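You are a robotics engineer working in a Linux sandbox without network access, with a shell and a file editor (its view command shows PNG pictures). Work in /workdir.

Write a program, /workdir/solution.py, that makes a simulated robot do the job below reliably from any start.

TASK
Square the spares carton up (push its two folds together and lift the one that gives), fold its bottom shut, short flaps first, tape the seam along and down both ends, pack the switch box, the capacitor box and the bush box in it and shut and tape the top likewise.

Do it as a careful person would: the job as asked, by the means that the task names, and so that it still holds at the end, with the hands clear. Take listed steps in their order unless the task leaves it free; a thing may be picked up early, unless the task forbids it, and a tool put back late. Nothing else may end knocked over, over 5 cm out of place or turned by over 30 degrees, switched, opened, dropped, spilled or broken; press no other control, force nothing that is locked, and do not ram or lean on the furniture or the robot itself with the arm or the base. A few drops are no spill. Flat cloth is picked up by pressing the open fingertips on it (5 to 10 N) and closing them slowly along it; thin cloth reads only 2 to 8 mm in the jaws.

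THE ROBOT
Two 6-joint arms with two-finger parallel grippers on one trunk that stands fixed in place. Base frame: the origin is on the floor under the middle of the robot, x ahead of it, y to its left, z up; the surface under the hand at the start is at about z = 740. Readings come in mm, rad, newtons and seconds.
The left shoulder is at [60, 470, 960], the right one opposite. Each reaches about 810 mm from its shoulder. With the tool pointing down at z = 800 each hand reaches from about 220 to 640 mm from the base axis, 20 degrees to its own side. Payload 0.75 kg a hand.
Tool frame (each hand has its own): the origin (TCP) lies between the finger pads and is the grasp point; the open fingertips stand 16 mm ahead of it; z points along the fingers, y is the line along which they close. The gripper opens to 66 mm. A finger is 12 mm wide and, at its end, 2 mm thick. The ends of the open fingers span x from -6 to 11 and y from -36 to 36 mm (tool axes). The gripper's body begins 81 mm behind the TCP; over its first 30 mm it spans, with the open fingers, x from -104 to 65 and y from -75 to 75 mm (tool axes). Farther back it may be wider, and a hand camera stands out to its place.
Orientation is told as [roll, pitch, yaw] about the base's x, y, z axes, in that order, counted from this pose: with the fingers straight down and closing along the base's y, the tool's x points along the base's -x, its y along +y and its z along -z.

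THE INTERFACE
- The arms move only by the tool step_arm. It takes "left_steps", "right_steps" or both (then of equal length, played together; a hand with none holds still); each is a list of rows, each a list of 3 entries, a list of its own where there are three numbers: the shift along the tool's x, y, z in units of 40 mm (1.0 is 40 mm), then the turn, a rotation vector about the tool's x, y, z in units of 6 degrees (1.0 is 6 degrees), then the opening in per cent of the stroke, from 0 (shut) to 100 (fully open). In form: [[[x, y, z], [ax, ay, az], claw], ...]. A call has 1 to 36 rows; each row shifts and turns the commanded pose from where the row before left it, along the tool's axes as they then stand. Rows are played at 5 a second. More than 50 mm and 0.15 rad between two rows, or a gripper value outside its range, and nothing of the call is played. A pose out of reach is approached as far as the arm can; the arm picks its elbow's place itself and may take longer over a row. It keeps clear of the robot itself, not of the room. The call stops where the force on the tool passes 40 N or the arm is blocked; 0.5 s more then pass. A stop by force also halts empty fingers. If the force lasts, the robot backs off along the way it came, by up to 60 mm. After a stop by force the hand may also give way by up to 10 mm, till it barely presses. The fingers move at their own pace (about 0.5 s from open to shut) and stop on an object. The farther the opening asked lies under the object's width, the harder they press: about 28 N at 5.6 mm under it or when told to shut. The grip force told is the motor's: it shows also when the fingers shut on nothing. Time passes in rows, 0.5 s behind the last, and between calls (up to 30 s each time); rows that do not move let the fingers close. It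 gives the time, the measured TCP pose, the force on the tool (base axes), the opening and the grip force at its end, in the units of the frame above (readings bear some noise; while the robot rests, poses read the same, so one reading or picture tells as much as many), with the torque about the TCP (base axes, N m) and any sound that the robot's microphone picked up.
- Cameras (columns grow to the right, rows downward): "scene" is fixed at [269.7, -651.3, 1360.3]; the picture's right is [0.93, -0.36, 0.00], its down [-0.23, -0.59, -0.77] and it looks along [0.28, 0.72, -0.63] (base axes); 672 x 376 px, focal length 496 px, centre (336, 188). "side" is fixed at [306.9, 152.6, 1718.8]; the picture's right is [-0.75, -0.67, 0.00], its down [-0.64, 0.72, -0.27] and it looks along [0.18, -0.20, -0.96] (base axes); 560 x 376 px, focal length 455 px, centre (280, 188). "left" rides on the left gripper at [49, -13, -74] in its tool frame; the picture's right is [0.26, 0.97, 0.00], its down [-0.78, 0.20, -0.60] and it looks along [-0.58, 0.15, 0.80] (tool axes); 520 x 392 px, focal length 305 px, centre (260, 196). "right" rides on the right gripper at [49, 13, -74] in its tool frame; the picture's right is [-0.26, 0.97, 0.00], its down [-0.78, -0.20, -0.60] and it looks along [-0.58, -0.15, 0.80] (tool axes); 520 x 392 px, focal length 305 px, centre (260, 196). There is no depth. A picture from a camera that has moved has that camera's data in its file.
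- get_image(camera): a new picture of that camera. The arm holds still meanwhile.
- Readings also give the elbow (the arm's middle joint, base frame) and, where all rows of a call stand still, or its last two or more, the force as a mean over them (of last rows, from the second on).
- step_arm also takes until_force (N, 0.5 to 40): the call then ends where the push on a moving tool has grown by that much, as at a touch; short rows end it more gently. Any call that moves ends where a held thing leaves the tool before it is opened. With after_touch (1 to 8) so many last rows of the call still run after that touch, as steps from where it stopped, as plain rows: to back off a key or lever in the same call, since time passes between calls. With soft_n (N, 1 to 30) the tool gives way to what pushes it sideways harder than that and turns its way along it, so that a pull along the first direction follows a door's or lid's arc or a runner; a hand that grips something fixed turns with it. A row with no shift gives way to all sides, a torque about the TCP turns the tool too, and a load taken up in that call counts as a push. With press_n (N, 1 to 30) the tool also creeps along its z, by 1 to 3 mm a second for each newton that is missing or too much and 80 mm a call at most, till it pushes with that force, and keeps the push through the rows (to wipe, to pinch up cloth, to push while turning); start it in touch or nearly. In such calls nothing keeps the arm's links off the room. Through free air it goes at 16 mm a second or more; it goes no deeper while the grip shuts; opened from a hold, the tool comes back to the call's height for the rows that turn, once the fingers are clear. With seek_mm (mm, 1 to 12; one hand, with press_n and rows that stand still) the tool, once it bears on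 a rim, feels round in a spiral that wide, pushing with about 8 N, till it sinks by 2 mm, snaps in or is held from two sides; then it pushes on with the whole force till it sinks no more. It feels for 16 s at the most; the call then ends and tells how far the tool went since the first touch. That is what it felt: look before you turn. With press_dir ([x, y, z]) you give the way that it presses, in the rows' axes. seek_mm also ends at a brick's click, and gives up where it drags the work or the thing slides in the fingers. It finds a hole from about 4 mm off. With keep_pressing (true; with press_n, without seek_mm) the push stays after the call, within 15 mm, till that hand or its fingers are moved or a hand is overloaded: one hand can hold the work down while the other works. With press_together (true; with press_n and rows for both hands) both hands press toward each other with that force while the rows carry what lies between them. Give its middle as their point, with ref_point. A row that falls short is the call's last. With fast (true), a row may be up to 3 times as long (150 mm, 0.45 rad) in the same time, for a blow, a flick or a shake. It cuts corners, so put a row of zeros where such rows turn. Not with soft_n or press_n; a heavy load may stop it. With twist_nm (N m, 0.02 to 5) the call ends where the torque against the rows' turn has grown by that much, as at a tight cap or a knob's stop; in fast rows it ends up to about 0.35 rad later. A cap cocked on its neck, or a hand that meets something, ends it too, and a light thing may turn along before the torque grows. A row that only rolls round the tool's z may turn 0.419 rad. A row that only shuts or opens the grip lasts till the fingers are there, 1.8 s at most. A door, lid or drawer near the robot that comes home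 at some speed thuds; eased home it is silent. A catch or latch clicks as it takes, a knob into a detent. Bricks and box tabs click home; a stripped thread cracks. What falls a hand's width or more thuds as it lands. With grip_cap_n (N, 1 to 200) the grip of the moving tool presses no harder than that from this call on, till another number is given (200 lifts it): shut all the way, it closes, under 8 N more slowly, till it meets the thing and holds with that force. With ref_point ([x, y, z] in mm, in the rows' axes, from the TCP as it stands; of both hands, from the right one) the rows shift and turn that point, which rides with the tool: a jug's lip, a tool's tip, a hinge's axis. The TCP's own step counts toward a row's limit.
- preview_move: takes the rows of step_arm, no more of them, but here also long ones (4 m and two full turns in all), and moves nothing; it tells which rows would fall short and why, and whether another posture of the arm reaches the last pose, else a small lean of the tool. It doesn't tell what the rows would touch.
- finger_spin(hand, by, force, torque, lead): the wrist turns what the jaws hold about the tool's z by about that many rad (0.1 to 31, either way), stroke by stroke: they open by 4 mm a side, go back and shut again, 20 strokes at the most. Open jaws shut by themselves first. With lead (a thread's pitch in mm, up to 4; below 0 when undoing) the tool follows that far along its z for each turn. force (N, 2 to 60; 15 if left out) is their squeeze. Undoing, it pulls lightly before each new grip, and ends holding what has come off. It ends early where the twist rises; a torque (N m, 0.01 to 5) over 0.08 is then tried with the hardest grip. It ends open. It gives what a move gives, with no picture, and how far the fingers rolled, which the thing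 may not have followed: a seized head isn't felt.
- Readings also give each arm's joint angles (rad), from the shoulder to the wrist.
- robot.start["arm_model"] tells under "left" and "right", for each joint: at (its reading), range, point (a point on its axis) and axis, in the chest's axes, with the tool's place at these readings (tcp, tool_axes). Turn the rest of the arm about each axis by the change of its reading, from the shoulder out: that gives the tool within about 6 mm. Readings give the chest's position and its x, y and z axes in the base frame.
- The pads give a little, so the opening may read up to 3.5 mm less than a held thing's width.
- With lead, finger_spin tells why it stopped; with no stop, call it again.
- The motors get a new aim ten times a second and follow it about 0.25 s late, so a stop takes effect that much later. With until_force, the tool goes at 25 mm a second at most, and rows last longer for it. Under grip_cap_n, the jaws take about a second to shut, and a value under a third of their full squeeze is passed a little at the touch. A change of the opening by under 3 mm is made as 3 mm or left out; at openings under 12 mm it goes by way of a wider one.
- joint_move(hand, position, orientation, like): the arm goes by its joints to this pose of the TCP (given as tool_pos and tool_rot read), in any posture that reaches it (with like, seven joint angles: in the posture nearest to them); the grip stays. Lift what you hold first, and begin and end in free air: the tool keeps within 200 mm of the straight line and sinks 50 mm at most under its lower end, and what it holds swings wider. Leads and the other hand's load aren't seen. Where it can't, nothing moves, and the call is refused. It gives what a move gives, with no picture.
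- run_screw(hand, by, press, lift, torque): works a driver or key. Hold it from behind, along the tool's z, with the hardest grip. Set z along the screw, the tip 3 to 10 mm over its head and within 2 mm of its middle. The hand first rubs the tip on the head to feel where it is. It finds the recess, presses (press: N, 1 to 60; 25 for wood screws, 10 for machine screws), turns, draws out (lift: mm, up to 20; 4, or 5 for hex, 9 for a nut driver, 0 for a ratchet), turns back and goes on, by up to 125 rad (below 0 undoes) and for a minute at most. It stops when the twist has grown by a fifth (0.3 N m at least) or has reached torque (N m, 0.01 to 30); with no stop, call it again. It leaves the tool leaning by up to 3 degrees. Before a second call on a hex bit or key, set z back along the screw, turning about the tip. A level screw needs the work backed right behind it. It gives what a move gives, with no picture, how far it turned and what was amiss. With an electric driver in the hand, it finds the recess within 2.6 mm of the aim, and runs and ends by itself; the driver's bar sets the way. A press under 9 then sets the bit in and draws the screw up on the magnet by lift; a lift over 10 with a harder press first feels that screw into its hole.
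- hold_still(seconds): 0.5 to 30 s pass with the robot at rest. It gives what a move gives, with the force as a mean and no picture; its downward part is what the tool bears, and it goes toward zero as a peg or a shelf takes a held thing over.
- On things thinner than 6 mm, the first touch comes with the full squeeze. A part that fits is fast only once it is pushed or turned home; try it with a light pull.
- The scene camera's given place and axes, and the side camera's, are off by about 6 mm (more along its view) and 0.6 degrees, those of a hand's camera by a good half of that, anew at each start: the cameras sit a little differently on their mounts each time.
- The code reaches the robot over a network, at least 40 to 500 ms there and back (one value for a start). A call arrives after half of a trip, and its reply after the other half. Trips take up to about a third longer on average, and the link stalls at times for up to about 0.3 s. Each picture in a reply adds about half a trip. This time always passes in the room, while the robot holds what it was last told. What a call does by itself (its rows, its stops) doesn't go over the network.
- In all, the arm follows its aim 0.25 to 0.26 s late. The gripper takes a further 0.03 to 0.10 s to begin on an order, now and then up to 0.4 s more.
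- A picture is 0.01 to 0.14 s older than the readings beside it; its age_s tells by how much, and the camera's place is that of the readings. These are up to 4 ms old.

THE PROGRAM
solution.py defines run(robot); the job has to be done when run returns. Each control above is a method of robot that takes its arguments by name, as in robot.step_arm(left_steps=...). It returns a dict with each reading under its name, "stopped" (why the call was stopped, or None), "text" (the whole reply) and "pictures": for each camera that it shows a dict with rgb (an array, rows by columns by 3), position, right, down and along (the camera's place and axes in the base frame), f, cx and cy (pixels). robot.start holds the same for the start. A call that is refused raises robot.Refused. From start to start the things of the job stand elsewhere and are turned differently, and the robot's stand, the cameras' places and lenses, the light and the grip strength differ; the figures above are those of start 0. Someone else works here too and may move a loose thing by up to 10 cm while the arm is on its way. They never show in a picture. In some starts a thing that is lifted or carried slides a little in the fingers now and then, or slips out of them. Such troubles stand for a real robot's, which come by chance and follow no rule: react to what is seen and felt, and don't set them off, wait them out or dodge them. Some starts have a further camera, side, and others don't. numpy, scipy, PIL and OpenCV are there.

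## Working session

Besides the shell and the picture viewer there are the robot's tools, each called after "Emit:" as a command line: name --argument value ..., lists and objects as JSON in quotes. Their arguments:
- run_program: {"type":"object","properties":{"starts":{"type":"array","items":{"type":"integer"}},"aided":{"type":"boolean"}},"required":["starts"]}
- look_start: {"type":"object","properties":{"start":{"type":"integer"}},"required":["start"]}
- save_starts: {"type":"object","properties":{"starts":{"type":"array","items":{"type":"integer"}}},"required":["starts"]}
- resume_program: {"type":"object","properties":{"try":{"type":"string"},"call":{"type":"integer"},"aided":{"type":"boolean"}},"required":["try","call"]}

Start 0 reads:
t: 0.0
left_tool_pos: [380.2, 316.6, 999.0]
left_tool_rot: [0.009, 0.017, -0.002]
left_contact_force: [0.2, -1.0, -0.1]
left_wrist_torque: [-0.01, -0.01, 0.02]
left_opening: 66.1
left_grasp_force: 0.1
left_joint angles: [0.447, 0.019, 0.0, 1.754, 0.0, 1.389, 0.445]
left_elbow: [119.1, 441.8, 1258.9]
right_tool_pos: [341.8, -83.1, 983.7]
right_tool_rot: [-0.017, 0.014, 0.006]
right_contact_force: [-0.3, 0.2, -0.1]
right_wrist_torque: [0.02, -0.01, -0.02]
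right_opening: 66.1
right_grasp_force: 0.1
right_joint angles: [0.941, 0.449, 0.0, 1.192, 0.0, 1.524, 0.934]
right_elbow: [168.1, -321.0, 1204.0]
chest position: [-0.2, -0.0, 960.0]
chest axes: [[1.0, 0.0, 0.0], [0.0, 1.0, 0.0], [0.0, 0.0, 1.0]]
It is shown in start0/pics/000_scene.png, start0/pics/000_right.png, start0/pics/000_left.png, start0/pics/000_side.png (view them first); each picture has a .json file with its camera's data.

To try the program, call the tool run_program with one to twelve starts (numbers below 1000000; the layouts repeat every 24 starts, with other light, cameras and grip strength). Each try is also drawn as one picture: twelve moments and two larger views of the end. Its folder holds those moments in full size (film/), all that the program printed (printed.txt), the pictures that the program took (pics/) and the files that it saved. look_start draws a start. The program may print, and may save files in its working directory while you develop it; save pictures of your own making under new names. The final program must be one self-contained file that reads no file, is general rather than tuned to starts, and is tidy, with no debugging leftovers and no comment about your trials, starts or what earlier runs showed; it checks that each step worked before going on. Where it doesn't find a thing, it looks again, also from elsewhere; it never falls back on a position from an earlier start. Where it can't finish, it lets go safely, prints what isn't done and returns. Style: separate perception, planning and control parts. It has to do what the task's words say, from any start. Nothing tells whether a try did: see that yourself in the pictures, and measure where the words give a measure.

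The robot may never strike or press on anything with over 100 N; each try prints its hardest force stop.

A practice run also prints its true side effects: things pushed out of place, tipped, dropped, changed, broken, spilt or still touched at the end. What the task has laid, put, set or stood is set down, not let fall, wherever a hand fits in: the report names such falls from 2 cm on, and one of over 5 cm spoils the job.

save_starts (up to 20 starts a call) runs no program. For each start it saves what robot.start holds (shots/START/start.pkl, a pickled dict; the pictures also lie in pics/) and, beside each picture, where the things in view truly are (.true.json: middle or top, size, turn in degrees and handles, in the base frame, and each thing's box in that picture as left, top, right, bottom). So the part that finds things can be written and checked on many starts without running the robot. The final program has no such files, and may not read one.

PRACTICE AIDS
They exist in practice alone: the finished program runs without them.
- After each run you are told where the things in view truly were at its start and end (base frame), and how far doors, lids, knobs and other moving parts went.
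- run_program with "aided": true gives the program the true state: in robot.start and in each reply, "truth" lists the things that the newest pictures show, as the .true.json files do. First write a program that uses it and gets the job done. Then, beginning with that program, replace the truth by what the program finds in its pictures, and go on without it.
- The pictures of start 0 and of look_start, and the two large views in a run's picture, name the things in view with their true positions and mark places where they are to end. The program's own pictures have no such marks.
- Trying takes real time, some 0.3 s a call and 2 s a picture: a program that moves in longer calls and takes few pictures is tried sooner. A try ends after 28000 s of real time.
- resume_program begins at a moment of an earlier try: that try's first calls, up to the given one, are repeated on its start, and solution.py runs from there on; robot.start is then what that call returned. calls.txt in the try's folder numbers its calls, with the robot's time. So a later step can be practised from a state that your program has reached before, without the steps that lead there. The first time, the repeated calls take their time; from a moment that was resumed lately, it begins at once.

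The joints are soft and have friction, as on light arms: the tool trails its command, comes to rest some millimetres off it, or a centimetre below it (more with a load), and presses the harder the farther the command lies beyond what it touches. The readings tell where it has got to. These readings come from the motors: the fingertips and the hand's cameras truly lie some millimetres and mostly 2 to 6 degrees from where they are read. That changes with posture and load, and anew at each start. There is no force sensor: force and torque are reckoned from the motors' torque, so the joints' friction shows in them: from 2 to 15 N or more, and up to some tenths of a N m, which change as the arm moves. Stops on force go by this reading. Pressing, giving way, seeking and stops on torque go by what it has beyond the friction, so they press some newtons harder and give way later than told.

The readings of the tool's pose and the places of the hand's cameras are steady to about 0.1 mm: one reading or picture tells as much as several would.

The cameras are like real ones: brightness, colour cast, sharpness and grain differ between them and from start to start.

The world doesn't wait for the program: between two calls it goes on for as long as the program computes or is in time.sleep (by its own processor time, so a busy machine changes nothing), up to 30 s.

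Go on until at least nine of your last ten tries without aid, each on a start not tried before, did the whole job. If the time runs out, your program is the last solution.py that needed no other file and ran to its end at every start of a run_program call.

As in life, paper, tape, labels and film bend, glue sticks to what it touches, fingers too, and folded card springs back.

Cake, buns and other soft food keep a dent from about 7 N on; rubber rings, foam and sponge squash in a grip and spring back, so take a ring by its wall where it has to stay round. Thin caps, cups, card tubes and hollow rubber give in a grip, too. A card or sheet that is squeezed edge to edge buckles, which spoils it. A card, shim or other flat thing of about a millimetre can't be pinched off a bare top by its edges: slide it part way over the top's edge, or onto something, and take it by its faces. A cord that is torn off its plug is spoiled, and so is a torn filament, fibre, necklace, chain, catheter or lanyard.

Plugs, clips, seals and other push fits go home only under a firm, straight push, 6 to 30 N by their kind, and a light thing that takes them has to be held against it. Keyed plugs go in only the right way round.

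```bash
cd /workdir; ls -laR . | head -50; nproc; free -g; python3 -V; cat start0/pics/*.json
```

```text
.:
total 16
drwxr-xr-x  4 agent agent 4096 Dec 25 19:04 .
drwxr-xr-x 22 root  root  4096 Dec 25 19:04 ..
drwxr-xr-x  2 agent agent 4096 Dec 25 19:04 pics
drwxr-xr-x  3 agent agent 4096 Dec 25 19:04 start0

./pics:
total 8
drwxr-xr-x 2 agent agent 4096 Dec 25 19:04 .
drwxr-xr-x 4 agent agent 4096 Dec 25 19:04 ..

./start0:
total 12
drwxr-xr-x 3 agent agent 4096 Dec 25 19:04 .
drwxr-xr-x 4 agent agent 4096 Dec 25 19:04 ..
drwxr-xr-x 2 agent agent 4096 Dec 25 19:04 pics

./start0/pics:
total 1344
drwxr-xr-x 2 agent agent   4096 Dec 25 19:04 .
drwxr-xr-x 3 agent agent   4096 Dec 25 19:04 ..
-rw-r--r-- 1 agent agent    196 Jan  1  1970 000_left.json
-rw-r--r-- 1 agent agent 246186 Jan  1  1970 000_left.png
-rw-r--r-- 1 agent agent    194 Jan  1  1970 000_right.json
-rw-r--r-- 1 agent agent 311708 Jan  1  1970 000_right.png
-rw-r--r-- 1 agent agent    196 Jan  1  1970 000_scene.json
-rw-r--r-- 1 agent agent 394925 Jan  1  1970 000_scene.png
-rw-r--r-- 1 agent agent    197 Jan  1  1970 000_side.json
-rw-r--r-- 1 agent agent 386164 Jan  1  1970 000_side.png
2
               total        used        free      shared  buff/cache   available
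Mem:               3           0           3           0           0           3
Swap:              0           0           0
Python 3.13.15
{"position": [332.8, 302.9, 1074.3], "right": [-0.2538, 0.9671, 0.0157], "down": [0.7874, 0.1972, 0.5841], "along": [0.5618, 0.1606, -0.8115], "f": 305.2, "cx": 260.0, "cy": 196.0, "age_s": 0.022}{"position": [293.4, -69.3, 1057.6], "right": [0.25, 0.968, -0.0193], "down": [0.7854, -0.1911, 0.5889], "along": [0.5663, -0.1623, -0.808], "f": 305.2, "cx": 260.0, "cy": 196.0, "age_s": 0.026}{"position": [269.7, -651.3, 1360.3], "right": [0.9314, -0.3639, 0.0], "down": [-0.231, -0.5911, -0.7728], "along": [0.2812, 0.7198, -0.6347], "f": 495.5, "cx": 336.0, "cy": 188.0, "age_s": 0.078}{"position": [306.9, 152.6, 1718.8], "right": [-0.7457, -0.6662, 0.0], "down": [-0.6422, 0.7188, -0.2663], "along": [0.1774, -0.1986, -0.9639], "f": 454.6, "cx": 280.0, "cy": 188.0, "age_s": 0.068}
```

View /workdir/start0/pics/000_scene.png

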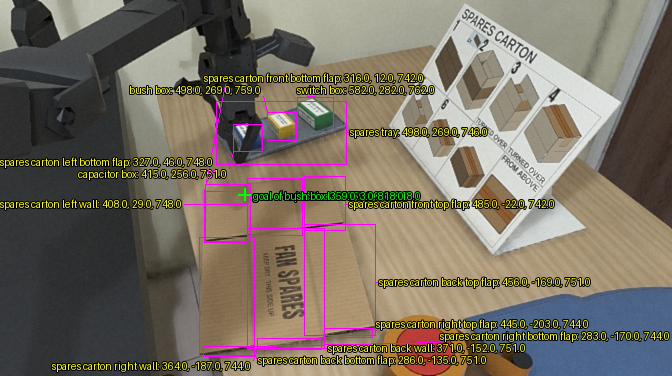

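View /workdir/start0/pics/000_side.png

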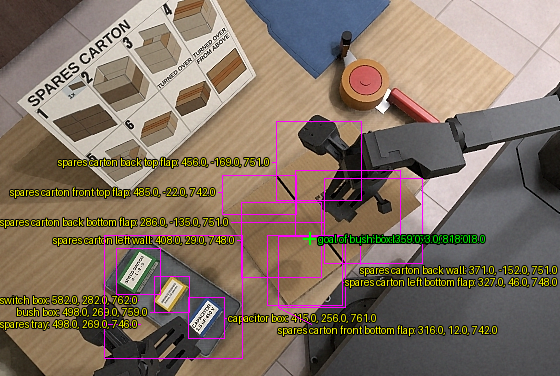

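View /workdir/start0/pics/000_left.png

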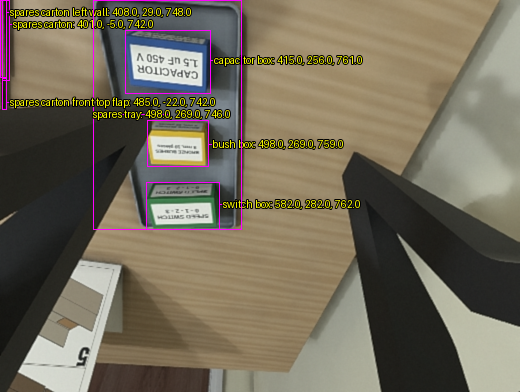

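View /workdir/start0/pics/000_right.png

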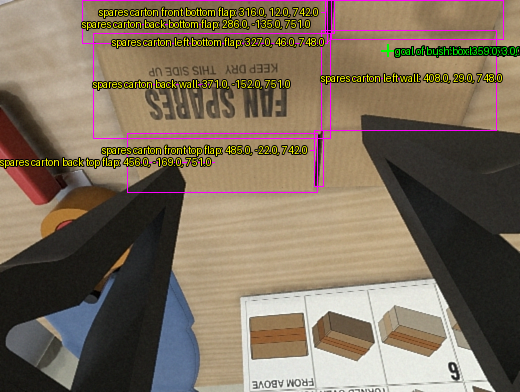

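Emit:
save_starts --starts '[0,1,2,3,4,5,6,7,8,9,10,11,12,13,14,15,16,17,18,19]'

```text
shots/0: start.pkl, pics/000_scene.true.json, pics/000_right.true.json, pics/000_left.true.json, pics/000_side.true.json
shots/1: start.pkl, pics/000_scene.true.json, pics/000_right.true.json, pics/000_left.true.json, pics/000_side.true.json
shots/2: start.pkl, pics/000_scene.true.json, pics/000_right.true.json, pics/000_left.true.json, pics/000_side.true.json
shots/3: start.pkl, pics/000_scene.true.json, pics/000_right.true.json, pics/000_left.true.json, pics/000_side.true.json
shots/4: start.pkl, pics/000_scene.true.json, pics/000_right.true.json, pics/000_left.true.json, pics/000_side.true.json
shots/5: start.pkl, pics/000_scene.true.json, pics/000_right.true.json, pics/000_left.true.json, pics/000_side.true.json
shots/6: start.pkl, pics/000_scene.true.json, pics/000_right.true.json, pics/000_left.true.json, pics/000_side.true.json
shots/7: start.pkl, pics/000_scene.true.json, pics/000_right.true.json, pics/000_left.true.json, pics/000_side.true.json
shots/8: start.pkl, pics/000_scene.true.json, pics/000_right.true.json, pics/000_left.true.json, pics/000_side.true.json
shots/9: start.pkl, pics/000_scene.true.json, pics/000_right.true.json, pics/000_left.true.json, pics/000_side.true.json
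shots/10: start.pkl, pics/000_scene.true.json, pics/000_right.true.json, pics/000_left.true.json, pics/000_side.true.json
shots/11: start.pkl, pics/000_scene.true.json, pics/000_right.true.json, pics/000_left.true.json, pics/000_side.true.json
shots/12: start.pkl, pics/000_scene.true.json, pics/000_right.true.json, pics/000_left.true.json, pics/000_side.true.json
shots/13: start.pkl, pics/000_scene.true.json, pics/000_right.true.json, pics/000_left.true.json, pics/000_side.true.json
shots/14: start.pkl, pics/000_scene.true.json, pics/000_right.true.json, pics/000_left.true.json, pics/000_side.true.json
shots/15: start.pkl, pics/000_scene.true.json, pics/000_right.true.json, pics/000_left.true.json, pics/000_side.true.json
shots/16: start.pkl, pics/000_scene.true.json, pics/000_right.true.json, pics/000_left.true.json, pics/000_side.true.json
shots/17: start.pkl, pics/000_scene.true.json, pics/000_right.true.json, pics/000_left.true.json, pics/000_side.true.json
shots/18: start.pkl, pics/000_scene.true.json, pics/000_right.true.json, pics/000_left.true.json, pics/000_side.true.json
shots/19: start.pkl, pics/000_scene.true.json, pics/000_right.true.json, pics/000_left.true.json, pics/000_side.true.json
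```

Emit:
save_starts --starts '[20,21,22,23]'

```text
shots/20: start.pkl, pics/000_scene.true.json, pics/000_right.true.json, pics/000_left.true.json, pics/000_side.true.json
shots/21: start.pkl, pics/000_scene.true.json, pics/000_right.true.json, pics/000_left.true.json, pics/000_side.true.json
shots/22: start.pkl, pics/000_scene.true.json, pics/000_right.true.json, pics/000_left.true.json, pics/000_side.true.json
shots/23: start.pkl, pics/000_scene.true.json, pics/000_right.true.json, pics/000_left.true.json, pics/000_side.true.json
```

```bash
cd /workdir; ls shots/0 shots/0/pics; for c in scene side left right; do echo $c; cat shots/0/pics/000_$c.true.json; echo; done; python3 -c "
import pickle
d=pickle.load(open('shots/0/start.pkl','rb'))
for k,v in d.items():
    if k=='pictures':
        for c,p in v.items(): print(c,{a:(b if a!='rgb' else b.shape) for a,b in p.items()})
    else: print(k,repr(v))
"
```

```text
shots/0:
pics
start.pkl

shots/0/pics:
000_left.json
000_left.png
000_left.true.json
000_right.json
000_right.png
000_right.true.json
000_scene.json
000_scene.png
000_scene.true.json
000_side.json
000_side.png
000_side.true.json
scene
{"time_s": 0.0, "things": [{"name": "spares carton", "centre": [401.0, -5.0, 742.0], "size": [220.0, 96.0, 4.0], "yaw": -101.0, "tilt": 0, "foot_top_z": [740.0, 743.0]}, {"name": "switch box", "centre": [582.0, 282.0, 762.0], "size": [80.0, 46.0, 36.0], "yaw": -78.0, "tilt": 0, "foot_top_z": [744.0, 780.0], "box": [297, 97, 333, 131]}, {"name": "spares carton inside", "top": [359.0, 3.0, 818.0], "size": [208.0, 138.0], "yaw": -101.0}, {"name": "capacitor box", "centre": [415.0, 256.0, 761.0], "size": [70.0, 42.0, 34.0], "yaw": -85.0, "tilt": 0, "foot_top_z": [744.0, 778.0], "box": [233, 124, 262, 151]}, {"name": "bush box",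 "centre": [498.0, 269.0, 759.0], "size": [60.0, 40.0, 30.0], "yaw": -81.0, "tilt": 0, "foot_top_z": [744.0, 774.0], "box": [267, 112, 296, 140]}, {"name": "spares carton back wall", "centre": [371.0, -152.0, 751.0], "moves": "turns", "axis": [-0.98, 0.2, 0.0], "pivot": [349.0, -260.0, 749.0], "now": 178.0, "shut_open": [90.0, 0.0], "box": [247, 228, 324, 348]}, {"name": "spares carton back bottom flap", "centre": [286.0, -135.0, 751.0], "handles": [[250.0, -164.0, 751.0]], "moves": "turns", "axis": [-0.2, -0.98, 0.0], "pivot": [324.0, -143.0, 751.0], "now": 0.0, "shut_open": [90.0, 0.0], "box": [199, 237, 254, 355]}, {"name": "spares carton right wall", "centre": [364.0, -187.0, 744.0], "moves": "turns", "axis": [-0.98, 0.2, 0.0], "pivot": [379.0, -113.0, 743.0], "now": 2.0, "shut_open": [90.0, 0.0], "box": [257, 338, 321, 349]}, {"name": "spares carton right bottom flap", "centre": [283.0, -170.0, 744.0], "handles": [[259.0, -141.0, 744.0]], "moves": "turns", "axis": [0.2, 0.98, -0.03], "pivot": [321.0, -178.0, 744.0], "now": -0.0, "shut_open": [90.0, 0.0], "box": [203, 346, 254, 356]}, {"name": "spares carton front bottom flap", "centre": [316.0, 12.0, 742.0], "handles": [[294.0, 53.0, 742.0]], "moves": "turns", "axis": [0.2, 0.98, 0.0], "pivot": [353.0, 4.0, 742.0], "now": 0.0, "shut_open": [90.0, 0.0], "box": [204, 191, 247, 242]}, {"name": "spares carton left wall", "centre": [408.0, 29.0, 748.0], "moves": "turns", "axis": [-0.98, 0.2, 0.0], "pivot": [393.0, -44.0, 749.0], "now": 2.0, "shut_open": [90.0, 0.0], "box": [247, 178, 302, 235]}, {"name": "spares carton left bottom flap", "centre": [327.0, 46.0, 748.0], "handles": [[293.0, 28.0, 749.0]], "moves": "turns", "axis": [-0.2, -0.98, 0.03], "pivot": [364.0, 38.0, 748.0], "now": 0.0, "shut_open": [90.0, 0.0], "box":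 [205, 184, 250, 241]}, {"name": "spares carton back top flap", "centre": [456.0, -169.0, 751.0], "handles": [[485.0, -175.0, 751.0]], "moves": "turns", "axis": [0.2, 0.98, 0.0], "pivot": [418.0, -162.0, 751.0], "now": 0.0, "shut_open": [90.0, 0.0], "box": [304, 224, 375, 335]}, {"name": "spares carton right top flap", "centre": [445.0, -203.0, 744.0], "handles": [[474.0, -209.0, 744.0]], "moves": "turns", "axis": [-0.2, -0.98, 0.03], "pivot": [407.0, -195.0, 744.0], "now": -0.0, "shut_open": [90.0, 0.0], "box": [324, 328, 372, 337]}, {"name": "spares tray", "centre": [498.0, 269.0, 746.0], "size": [130.0, 270.0, 12.0], "yaw": -81.0, "tilt": 0, "foot_top_z": [740.0, 752.0], "box": [216, 101, 346, 164]}, {"name": "spares carton front top flap", "centre": [485.0, -22.0, 742.0], "handles": [[514.0, -28.0, 742.0]], "moves": "turns", "axis": [-0.2, -0.98, 0.0], "pivot": [448.0, -15.0, 742.0], "now": 0.0, "shut_open": [90.0, 0.0], "box": [304, 176, 345, 230]}]}
side
{"time_s": 0.0, "things": [{"name": "spares carton", "centre": [401.0, -5.0, 742.0], "size": [220.0, 96.0, 4.0], "yaw": -101.0, "tilt": 0, "foot_top_z": [740.0, 743.0]}, {"name": "switch box", "centre": [582.0, 282.0, 762.0], "size": [80.0, 46.0, 36.0], "yaw": -78.0, "tilt": 0, "foot_top_z": [744.0, 780.0], "box": [116, 248, 160, 294]}, {"name": "spares carton inside", "top": [359.0, 3.0, 818.0], "size": [208.0, 138.0], "yaw": -101.0}, {"name": "capacitor box", "centre": [415.0, 256.0, 761.0], "size": [70.0, 42.0, 34.0], "yaw": -85.0, "tilt": 0, "foot_top_z": [744.0, 778.0], "box": [188, 297, 224, 338]}, {"name": "bush box", "centre": [498.0, 269.0, 759.0], "size": [60.0, 40.0, 30.0], "yaw": -81.0, "tilt": 0, "foot_top_z": [744.0, 774.0], "box": [154, 276, 189, 312]}, {"name": "spares carton back wall", "centre": [371.0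, -152.0, 751.0], "moves": "turns", "axis": [-0.98, 0.2, 0.0], "pivot": [349.0, -260.0, 749.0], "now": 178.0, "shut_open": [90.0, 0.0], "box": [295, 170, 400, 236]}, {"name": "spares carton back bottom flap", "centre": [286.0, -135.0, 751.0], "handles": [[250.0, -164.0, 751.0]], "moves": "turns", "axis": [-0.2, -0.98, 0.0], "pivot": [324.0, -143.0, 751.0], "now": 0.0, "shut_open": [90.0, 0.0], "box": [324, 178, 422, 263]}, {"name": "spares carton right wall", "centre": [364.0, -187.0, 744.0], "moves": "turns", "axis": [-0.98, 0.2, 0.0], "pivot": [379.0, -113.0, 743.0], "now": 2.0, "shut_open": [90.0, 0.0]}, {"name": "spares carton right bottom flap", "centre": [283.0, -170.0, 744.0], "handles": [[259.0, -141.0, 744.0]], "moves": "turns", "axis": [0.2, 0.98, -0.03], "pivot": [321.0, -178.0, 744.0], "now": -0.0, "shut_open": [90.0, 0.0]}, {"name": "spares carton front bottom flap", "centre": [316.0, 12.0, 742.0], "handles": [[294.0, 53.0, 742.0]], "moves": "turns", "axis": [0.2, 0.98, 0.0], "pivot": [353.0, 4.0, 742.0], "now": 0.0, "shut_open": [90.0, 0.0], "box": [278, 236, 345, 307]}, {"name": "spares carton left wall", "centre": [408.0, 29.0, 748.0], "moves": "turns", "axis": [-0.98, 0.2, 0.0], "pivot": [393.0, -44.0, 749.0], "now": 2.0, "shut_open": [90.0, 0.0], "box": [241, 202, 321, 277]}, {"name": "spares carton left bottom flap", "centre": [327.0, 46.0, 748.0], "handles": [[293.0, 28.0, 749.0]], "moves": "turns", "axis": [-0.2, -0.98, 0.03], "pivot": [364.0, 38.0, 748.0], "now": 0.0, "shut_open": [90.0, 0.0], "box": [267, 235, 342, 305]}, {"name": "spares carton back top flap", "centre": [456.0, -169.0, 751.0], "handles": [[485.0, -175.0, 751.0]], "moves": "turns", "axis": [0.2, 0.98, 0.0], "pivot": [418.0, -162.0, 751.0], "now": 0.0, "shut_open": [90.0, 0.0], "box":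 [276, 121, 361, 200]}, {"name": "spares carton right top flap", "centre": [445.0, -203.0, 744.0], "handles": [[474.0, -209.0, 744.0]], "moves": "turns", "axis": [-0.2, -0.98, 0.03], "pivot": [407.0, -195.0, 744.0], "now": -0.0, "shut_open": [90.0, 0.0]}, {"name": "spares tray", "centre": [498.0, 269.0, 746.0], "size": [130.0, 270.0, 12.0], "yaw": -81.0, "tilt": 0, "foot_top_z": [740.0, 752.0], "box": [104, 235, 242, 358]}, {"name": "spares carton front top flap", "centre": [485.0, -22.0, 742.0], "handles": [[514.0, -28.0, 742.0]], "moves": "turns", "axis": [-0.2, -0.98, 0.0], "pivot": [448.0, -15.0, 742.0], "now": 0.0, "shut_open": [90.0, 0.0], "box": [222, 175, 296, 214]}]}
left
{"time_s": 0.0, "things": [{"name": "spares carton", "centre": [401.0, -5.0, 742.0], "size": [220.0, 96.0, 4.0], "yaw": -101.0, "tilt": 0, "foot_top_z": [740.0, 743.0], "box": [2, 0, 9, 80]}, {"name": "switch box", "centre": [582.0, 282.0, 762.0], "size": [80.0, 46.0, 36.0], "yaw": -78.0, "tilt": 0, "foot_top_z": [744.0, 780.0], "box": [146, 182, 219, 229]}, {"name": "spares carton inside", "top": [359.0, 3.0, 818.0], "size": [208.0, 138.0], "yaw": -101.0}, {"name": "capacitor box", "centre": [415.0, 256.0, 761.0], "size": [70.0, 42.0, 34.0], "yaw": -85.0, "tilt": 0, "foot_top_z": [744.0, 778.0], "box": [125, 30, 210, 93]}, {"name": "bush box", "centre": [498.0, 269.0, 759.0], "size": [60.0, 40.0, 30.0], "yaw": -81.0, "tilt": 0, "foot_top_z": [744.0, 774.0], "box": [147, 120, 208, 166]}, {"name": "spares carton back wall", "centre": [371.0, -152.0, 751.0], "moves": "turns", "axis": [-0.98, 0.2, 0.0], "pivot": [349.0, -260.0, 749.0], "now": 178.0, "shut_open": [90.0, 0.0]}, {"name": "spares carton back bottom flap", "centre": [286.0, -135.0, 751.0], "handles": [[250.0, -164.0, 751.0]], "moves":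 "turns", "axis": [-0.2, -0.98, 0.0], "pivot": [324.0, -143.0, 751.0], "now": 0.0, "shut_open": [90.0, 0.0]}, {"name": "spares carton right wall", "centre": [364.0, -187.0, 744.0], "moves": "turns", "axis": [-0.98, 0.2, 0.0], "pivot": [379.0, -113.0, 743.0], "now": 2.0, "shut_open": [90.0, 0.0]}, {"name": "spares carton right bottom flap", "centre": [283.0, -170.0, 744.0], "handles": [[259.0, -141.0, 744.0]], "moves": "turns", "axis": [0.2, 0.98, -0.03], "pivot": [321.0, -178.0, 744.0], "now": -0.0, "shut_open": [90.0, 0.0]}, {"name": "spares carton front bottom flap", "centre": [316.0, 12.0, 742.0], "handles": [[294.0, 53.0, 742.0]], "moves": "turns", "axis": [0.2, 0.98, 0.0], "pivot": [353.0, 4.0, 742.0], "now": 0.0, "shut_open": [90.0, 0.0]}, {"name": "spares carton left wall", "centre": [408.0, 29.0, 748.0], "moves": "turns", "axis": [-0.98, 0.2, 0.0], "pivot": [393.0, -44.0, 749.0], "now": 2.0, "shut_open": [90.0, 0.0], "box": [0, 0, 6, 77]}, {"name": "spares carton left bottom flap", "centre": [327.0, 46.0, 748.0], "handles": [[293.0, 28.0, 749.0]], "moves": "turns", "axis": [-0.2, -0.98, 0.03], "pivot": [364.0, 38.0, 748.0], "now": 0.0, "shut_open": [90.0, 0.0]}, {"name": "spares carton back top flap", "centre": [456.0, -169.0, 751.0], "handles": [[485.0, -175.0, 751.0]], "moves": "turns", "axis": [0.2, 0.98, 0.0], "pivot": [418.0, -162.0, 751.0], "now": 0.0, "shut_open": [90.0, 0.0]}, {"name": "spares carton right top flap", "centre": [445.0, -203.0, 744.0], "handles": [[474.0, -209.0, 744.0]], "moves": "turns", "axis": [-0.2, -0.98, 0.03], "pivot": [407.0, -195.0, 744.0], "now": -0.0, "shut_open": [90.0, 0.0]}, {"name": "spares tray", "centre": [498.0, 269.0, 746.0], "size": [130.0, 270.0, 12.0], "yaw": -81.0, "tilt": 0, "foot_top_z": [740.0, 752.0], "box": [93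, 0, 241, 229]}, {"name": "spares carton front top flap", "centre": [485.0, -22.0, 742.0], "handles": [[514.0, -28.0, 742.0]], "moves": "turns", "axis": [-0.2, -0.98, 0.0], "pivot": [448.0, -15.0, 742.0], "now": 0.0, "shut_open": [90.0, 0.0], "box": [2, 78, 6, 109]}]}
right
{"time_s": 0.0, "things": [{"name": "spares carton", "centre": [401.0, -5.0, 742.0], "size": [220.0, 96.0, 4.0], "yaw": -101.0, "tilt": 0, "foot_top_z": [740.0, 743.0]}, {"name": "switch box", "centre": [582.0, 282.0, 762.0], "size": [80.0, 46.0, 36.0], "yaw": -78.0, "tilt": 0, "foot_top_z": [744.0, 780.0]}, {"name": "spares carton inside", "top": [359.0, 3.0, 818.0], "size": [208.0, 138.0], "yaw": -101.0}, {"name": "capacitor box", "centre": [415.0, 256.0, 761.0], "size": [70.0, 42.0, 34.0], "yaw": -85.0, "tilt": 0, "foot_top_z": [744.0, 778.0]}, {"name": "bush box", "centre": [498.0, 269.0, 759.0], "size": [60.0, 40.0, 30.0], "yaw": -81.0, "tilt": 0, "foot_top_z": [744.0, 774.0]}, {"name": "spares carton back wall", "centre": [371.0, -152.0, 751.0], "moves": "turns", "axis": [-0.98, 0.2, 0.0], "pivot": [349.0, -260.0, 749.0], "now": 178.0, "shut_open": [90.0, 0.0], "box": [93, 33, 330, 138]}, {"name": "spares carton back bottom flap", "centre": [286.0, -135.0, 751.0], "handles": [[250.0, -164.0, 751.0]], "moves": "turns", "axis": [-0.2, -0.98, 0.0], "pivot": [324.0, -143.0, 751.0], "now": 0.0, "shut_open": [90.0, 0.0], "box": [82, 0, 327, 43]}, {"name": "spares carton right wall", "centre": [364.0, -187.0, 744.0], "moves": "turns", "axis": [-0.98, 0.2, 0.0], "pivot": [379.0, -113.0, 743.0], "now": 2.0, "shut_open": [90.0, 0.0]}, {"name": "spares carton right bottom flap", "centre": [283.0, -170.0, 744.0], "handles": [[259.0, -141.0, 744.0]], "moves": "turns", "axis": [0.2, 0.98, -0.03], "pivot": [321.0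, -178.0, 744.0], "now": -0.0, "shut_open": [90.0, 0.0]}, {"name": "spares carton front bottom flap", "centre": [316.0, 12.0, 742.0], "handles": [[294.0, 53.0, 742.0]], "moves": "turns", "axis": [0.2, 0.98, 0.0], "pivot": [353.0, 4.0, 742.0], "now": 0.0, "shut_open": [90.0, 0.0], "box": [325, 0, 334, 33]}, {"name": "spares carton left wall", "centre": [408.0, 29.0, 748.0], "moves": "turns", "axis": [-0.98, 0.2, 0.0], "pivot": [393.0, -44.0, 749.0], "now": 2.0, "shut_open": [90.0, 0.0], "box": [321, 30, 496, 130]}, {"name": "spares carton left bottom flap", "centre": [327.0, 46.0, 748.0], "handles": [[293.0, 28.0, 749.0]], "moves": "turns", "axis": [-0.2, -0.98, 0.03], "pivot": [364.0, 38.0, 748.0], "now": 0.0, "shut_open": [90.0, 0.0], "box": [331, 0, 503, 39]}, {"name": "spares carton back top flap", "centre": [456.0, -169.0, 751.0], "handles": [[485.0, -175.0, 751.0]], "moves": "turns", "axis": [0.2, 0.98, 0.0], "pivot": [418.0, -162.0, 751.0], "now": 0.0, "shut_open": [90.0, 0.0], "box": [127, 133, 317, 192]}, {"name": "spares carton right top flap", "centre": [445.0, -203.0, 744.0], "handles": [[474.0, -209.0, 744.0]], "moves": "turns", "axis": [-0.2, -0.98, 0.03], "pivot": [407.0, -195.0, 744.0], "now": -0.0, "shut_open": [90.0, 0.0]}, {"name": "spares tray", "centre": [498.0, 269.0, 746.0], "size": [130.0, 270.0, 12.0], "yaw": -81.0, "tilt": 0, "foot_top_z": [740.0, 752.0]}, {"name": "spares carton front top flap", "centre": [485.0, -22.0, 742.0], "handles": [[514.0, -28.0, 742.0]], "moves": "turns", "axis": [-0.2, -0.98, 0.0], "pivot": [448.0, -15.0, 742.0], "now": 0.0, "shut_open": [90.0, 0.0], "box": [314, 130, 323, 186]}]}
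stopped None
text 't: 0.0\nleft_tool_pos: [380.2, 316.6, 999.0]\nleft_tool_rot: [0.009, 0.017, -0.002]\nleft_contact_force: [0.2, -1.0, -0.1]\nleft_wrist_torque: [-0.01, -0.01, 0.02]\nleft_opening: 66.1\nleft_grasp_force: 0.1\nleft_joint angles: [0.447, 0.019, 0.0, 1.754, 0.0, 1.389, 0.445]\nleft_elbow: [119.1, 441.8, 1258.9]\nright_tool_pos: [341.8, -83.1, 983.7]\nright_tool_rot: [-0.017, 0.014, 0.006]\nright_contact_force: [-0.3, 0.2, -0.1]\nright_wrist_torque: [0.02, -0.01, -0.02]\nright_opening: 66.1\nright_grasp_force: 0.1\nright_joint angles: [0.941, 0.449, 0.0, 1.192, 0.0, 1.524, 0.934]\nright_elbow: [168.1, -321.0, 1204.0]\nchest position: [-0.2, -0.0, 960.0]\nchest axes: [[1.0, 0.0, 0.0], [0.0, 1.0, 0.0], [0.0, 0.0, 1.0]]'
t 0.0
left_tool_pos [380.2, 316.6, 999.0]
left_tool_rot [0.009, 0.017, -0.002]
left_contact_force [0.2, -1.0, -0.1]
left_wrist_torque [-0.01, -0.01, 0.02]
left_opening 66.1
left_grasp_force 0.1
left_joint angles [0.447, 0.019, 0.0, 1.754, 0.0, 1.389, 0.445]
left_elbow [119.1, 441.8, 1258.9]
right_tool_pos [341.8, -83.1, 983.7]
right_tool_rot [-0.017, 0.014, 0.006]
right_contact_force [-0.3, 0.2, -0.1]
right_wrist_torque [0.02, -0.01, -0.02]
right_opening 66.1
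right_grasp_force 0.1
right_joint angles [0.941, 0.449, 0.0, 1.192, 0.0, 1.524, 0.934]
right_elbow [168.1, -321.0, 1204.0]
chest position [-0.2, -0.0, 960.0]
chest axes [[1.0, 0.0, 0.0], [0.0, 1.0, 0.0], [0.0, 0.0, 1.0]]
scene {'position': array([ 269.7, -651.3, 1360.3]), 'right': array([ 0.9314, -0.3639,  0.    ]), 'down': array([-0.231 , -0.5911, -0.7728]), 'along': array([ 0.2812,  0.7198, -0.6347]), 'f': 495.5, 'cx': 336.0, 'cy': 188.0, 'age_s': 0.078, 'rgb': (376, 672, 3)}
right {'position': array([ 293.4,  -69.3, 1057.6]), 'right': array([ 0.25  ,  0.968 , -0.0193]), 'down': array([ 0.7854, -0.1911,  0.5889]), 'along': array([ 0.5663, -0.1623, -0.808 ]), 'f': 305.2, 'cx': 260.0, 'cy': 196.0, 'age_s': 0.026, 'rgb': (392, 520, 3)}
left {'position': array([ 332.8,  302.9, 1074.3]), 'right': array([-0.2538,  0.9671,  0.0157]), 'down': array([0.7874, 0.1972, 0.5841]), 'along': array([ 0.5618,  0.1606, -0.8115]), 'f': 305.2, 'cx': 260.0, 'cy': 196.0, 'age_s': 0.022, 'rgb': (392, 520, 3)}
side {'position': array([ 306.9,  152.6, 1718.8]), 'right': array([-0.7457, -0.6662,  0.    ]), 'down': array([-0.6422,  0.7188, -0.2663]), 'along': array([ 0.1774, -0.1986, -0.9639]), 'f': 454.6, 'cx': 280.0, 'cy': 188.0, 'age_s': 0.068, 'rgb': (376, 560, 3)}
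arm_model {'left': {'at': [0.44698, 0.0192, 0.0, 1.75336, -0.0007, 1.38998, 0.44436], 'range': [[-3.05433, 3.05433], [-1.81514, 1.22173], [0.0, 0.0], [0.03491, 3.10669], [-3.05433, 3.05433], [-1.8326, 2.19911], [-3.05433, 3.05433]], 'point': [[60.0, 470.0, -48.0], [60.0, 470.0, 0.0], [60.0, 470.0, 0.0], [118.9, 441.8, 298.8], [295.6, 357.1, 258.7], [383.9, 314.7, 238.7], [382.0, 315.7, 134.0]], 'axis': [[0.0, 0.0, -1.0], [0.4323, 0.9017, 0.0], [0.0, 0.0, 0.0], [0.4323, 0.9017, 0.0], [-0.8834, 0.4235, 0.2004], [0.4324, 0.9017, 0.0006], [0.0186, -0.0096, 0.9998]], 'slides': [False, False, False, False, False, False, False], 'tcp': [380.3, 316.6, 39.0], 'tool_axes': [[-0.9998, 0.0019, 0.0178], [0.0021, 1.0, 0.0095], [-0.0178, 0.0096, -0.9998]]}, 'right': {'at': [0.94108, 0.4489, 0.0, 1.19206, 0.00087, 1.52332, 0.93462], 'range': [[-3.05433, 3.05433], [-1.81514, 1.22173], [0.0, 0.0], [0.03491, 3.10669], [-3.05433, 3.05433], [-1.8326, 2.19911], [-3.05433, 3.05433]], 'point': [[60.0, -470.0, -48.1], [60.0, -470.0, 0.0], [60.0, -470.0, 0.0], [168.3, -321.4, 244.4], [285.7, -160.2, 230.4], [344.5, -79.5, 223.4], [343.0, -81.4, 118.7]], 'axis': [[0.0, 0.0, 1.0], [-0.8082, 0.5889, 0.0], [0.0, 0.0, 0.0], [-0.8082, 0.5889, 0.0], [0.5874, 0.8062, -0.0702], [-0.8082, 0.5889, 0.0008], [-0.0141, -0.0179, -0.9997]], 'slides': [False, False, False, False, False, False, False], 'tcp': [341.8, -83.1, 23.7], 'tool_axes': [[-0.9999, -0.0056, 0.0134], [-0.0058, 0.9998, -0.0179], [-0.0133, -0.0179, -0.9998]]}}
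```

```bash
cd /workdir; mkdir -p tools view; cat > tools/montage.py <<'E'
import sys
from PIL import Image, ImageDraw
def montage(files,out,cols=2,scale=1.0,labels=None):
    ims=[Image.open(f).convert('RGB') for f in files]
    ims=[i.resize((int(i.width*scale),int(i.height*scale)),Image.LANCZOS) for i in ims]
    w=max(i.width for i in ims);h=max(i.height for i in ims)
    rows=(len(ims)+cols-1)//cols
    M=Image.new('RGB',(w*cols,h*rows))
    for k,i in enumerate(ims):
        d=ImageDraw.Draw(i); t=labels[k] if labels else files[k][-30:]
        d.rectangle([0,0,6*len(t)+4,12],fill=(0,0,0)); d.text((2,0),t,fill=(255,255,0))
        M.paste(i,((k%cols)*w,(k//cols)*h))
    M.save(out)
if __name__=='__main__':
    montage(sys.argv[4:],sys.argv[1],int(sys.argv[2]),float(sys.argv[3]))
E
python3 tools/montage.py view/a.png 3 0.95 $(for i in 0 1 2 3 4 5 6 7 8 9 10 11; do echo shots/$i/pics/000_scene.png; done)
python3 tools/montage.py view/b.png 3 1.1 $(for i in 0 1 2 3 4 5 6 7 8 9 10 11; do echo shots/$i/pics/000_side.png; done)
python3 -c "
from PIL import Image
i=Image.open('shots/0/pics/000_scene.png').crop((380,0,620,260)).resize((1200,1300),Image.BICUBIC).save('view/c.png')
"
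```

```text
(no output)
```

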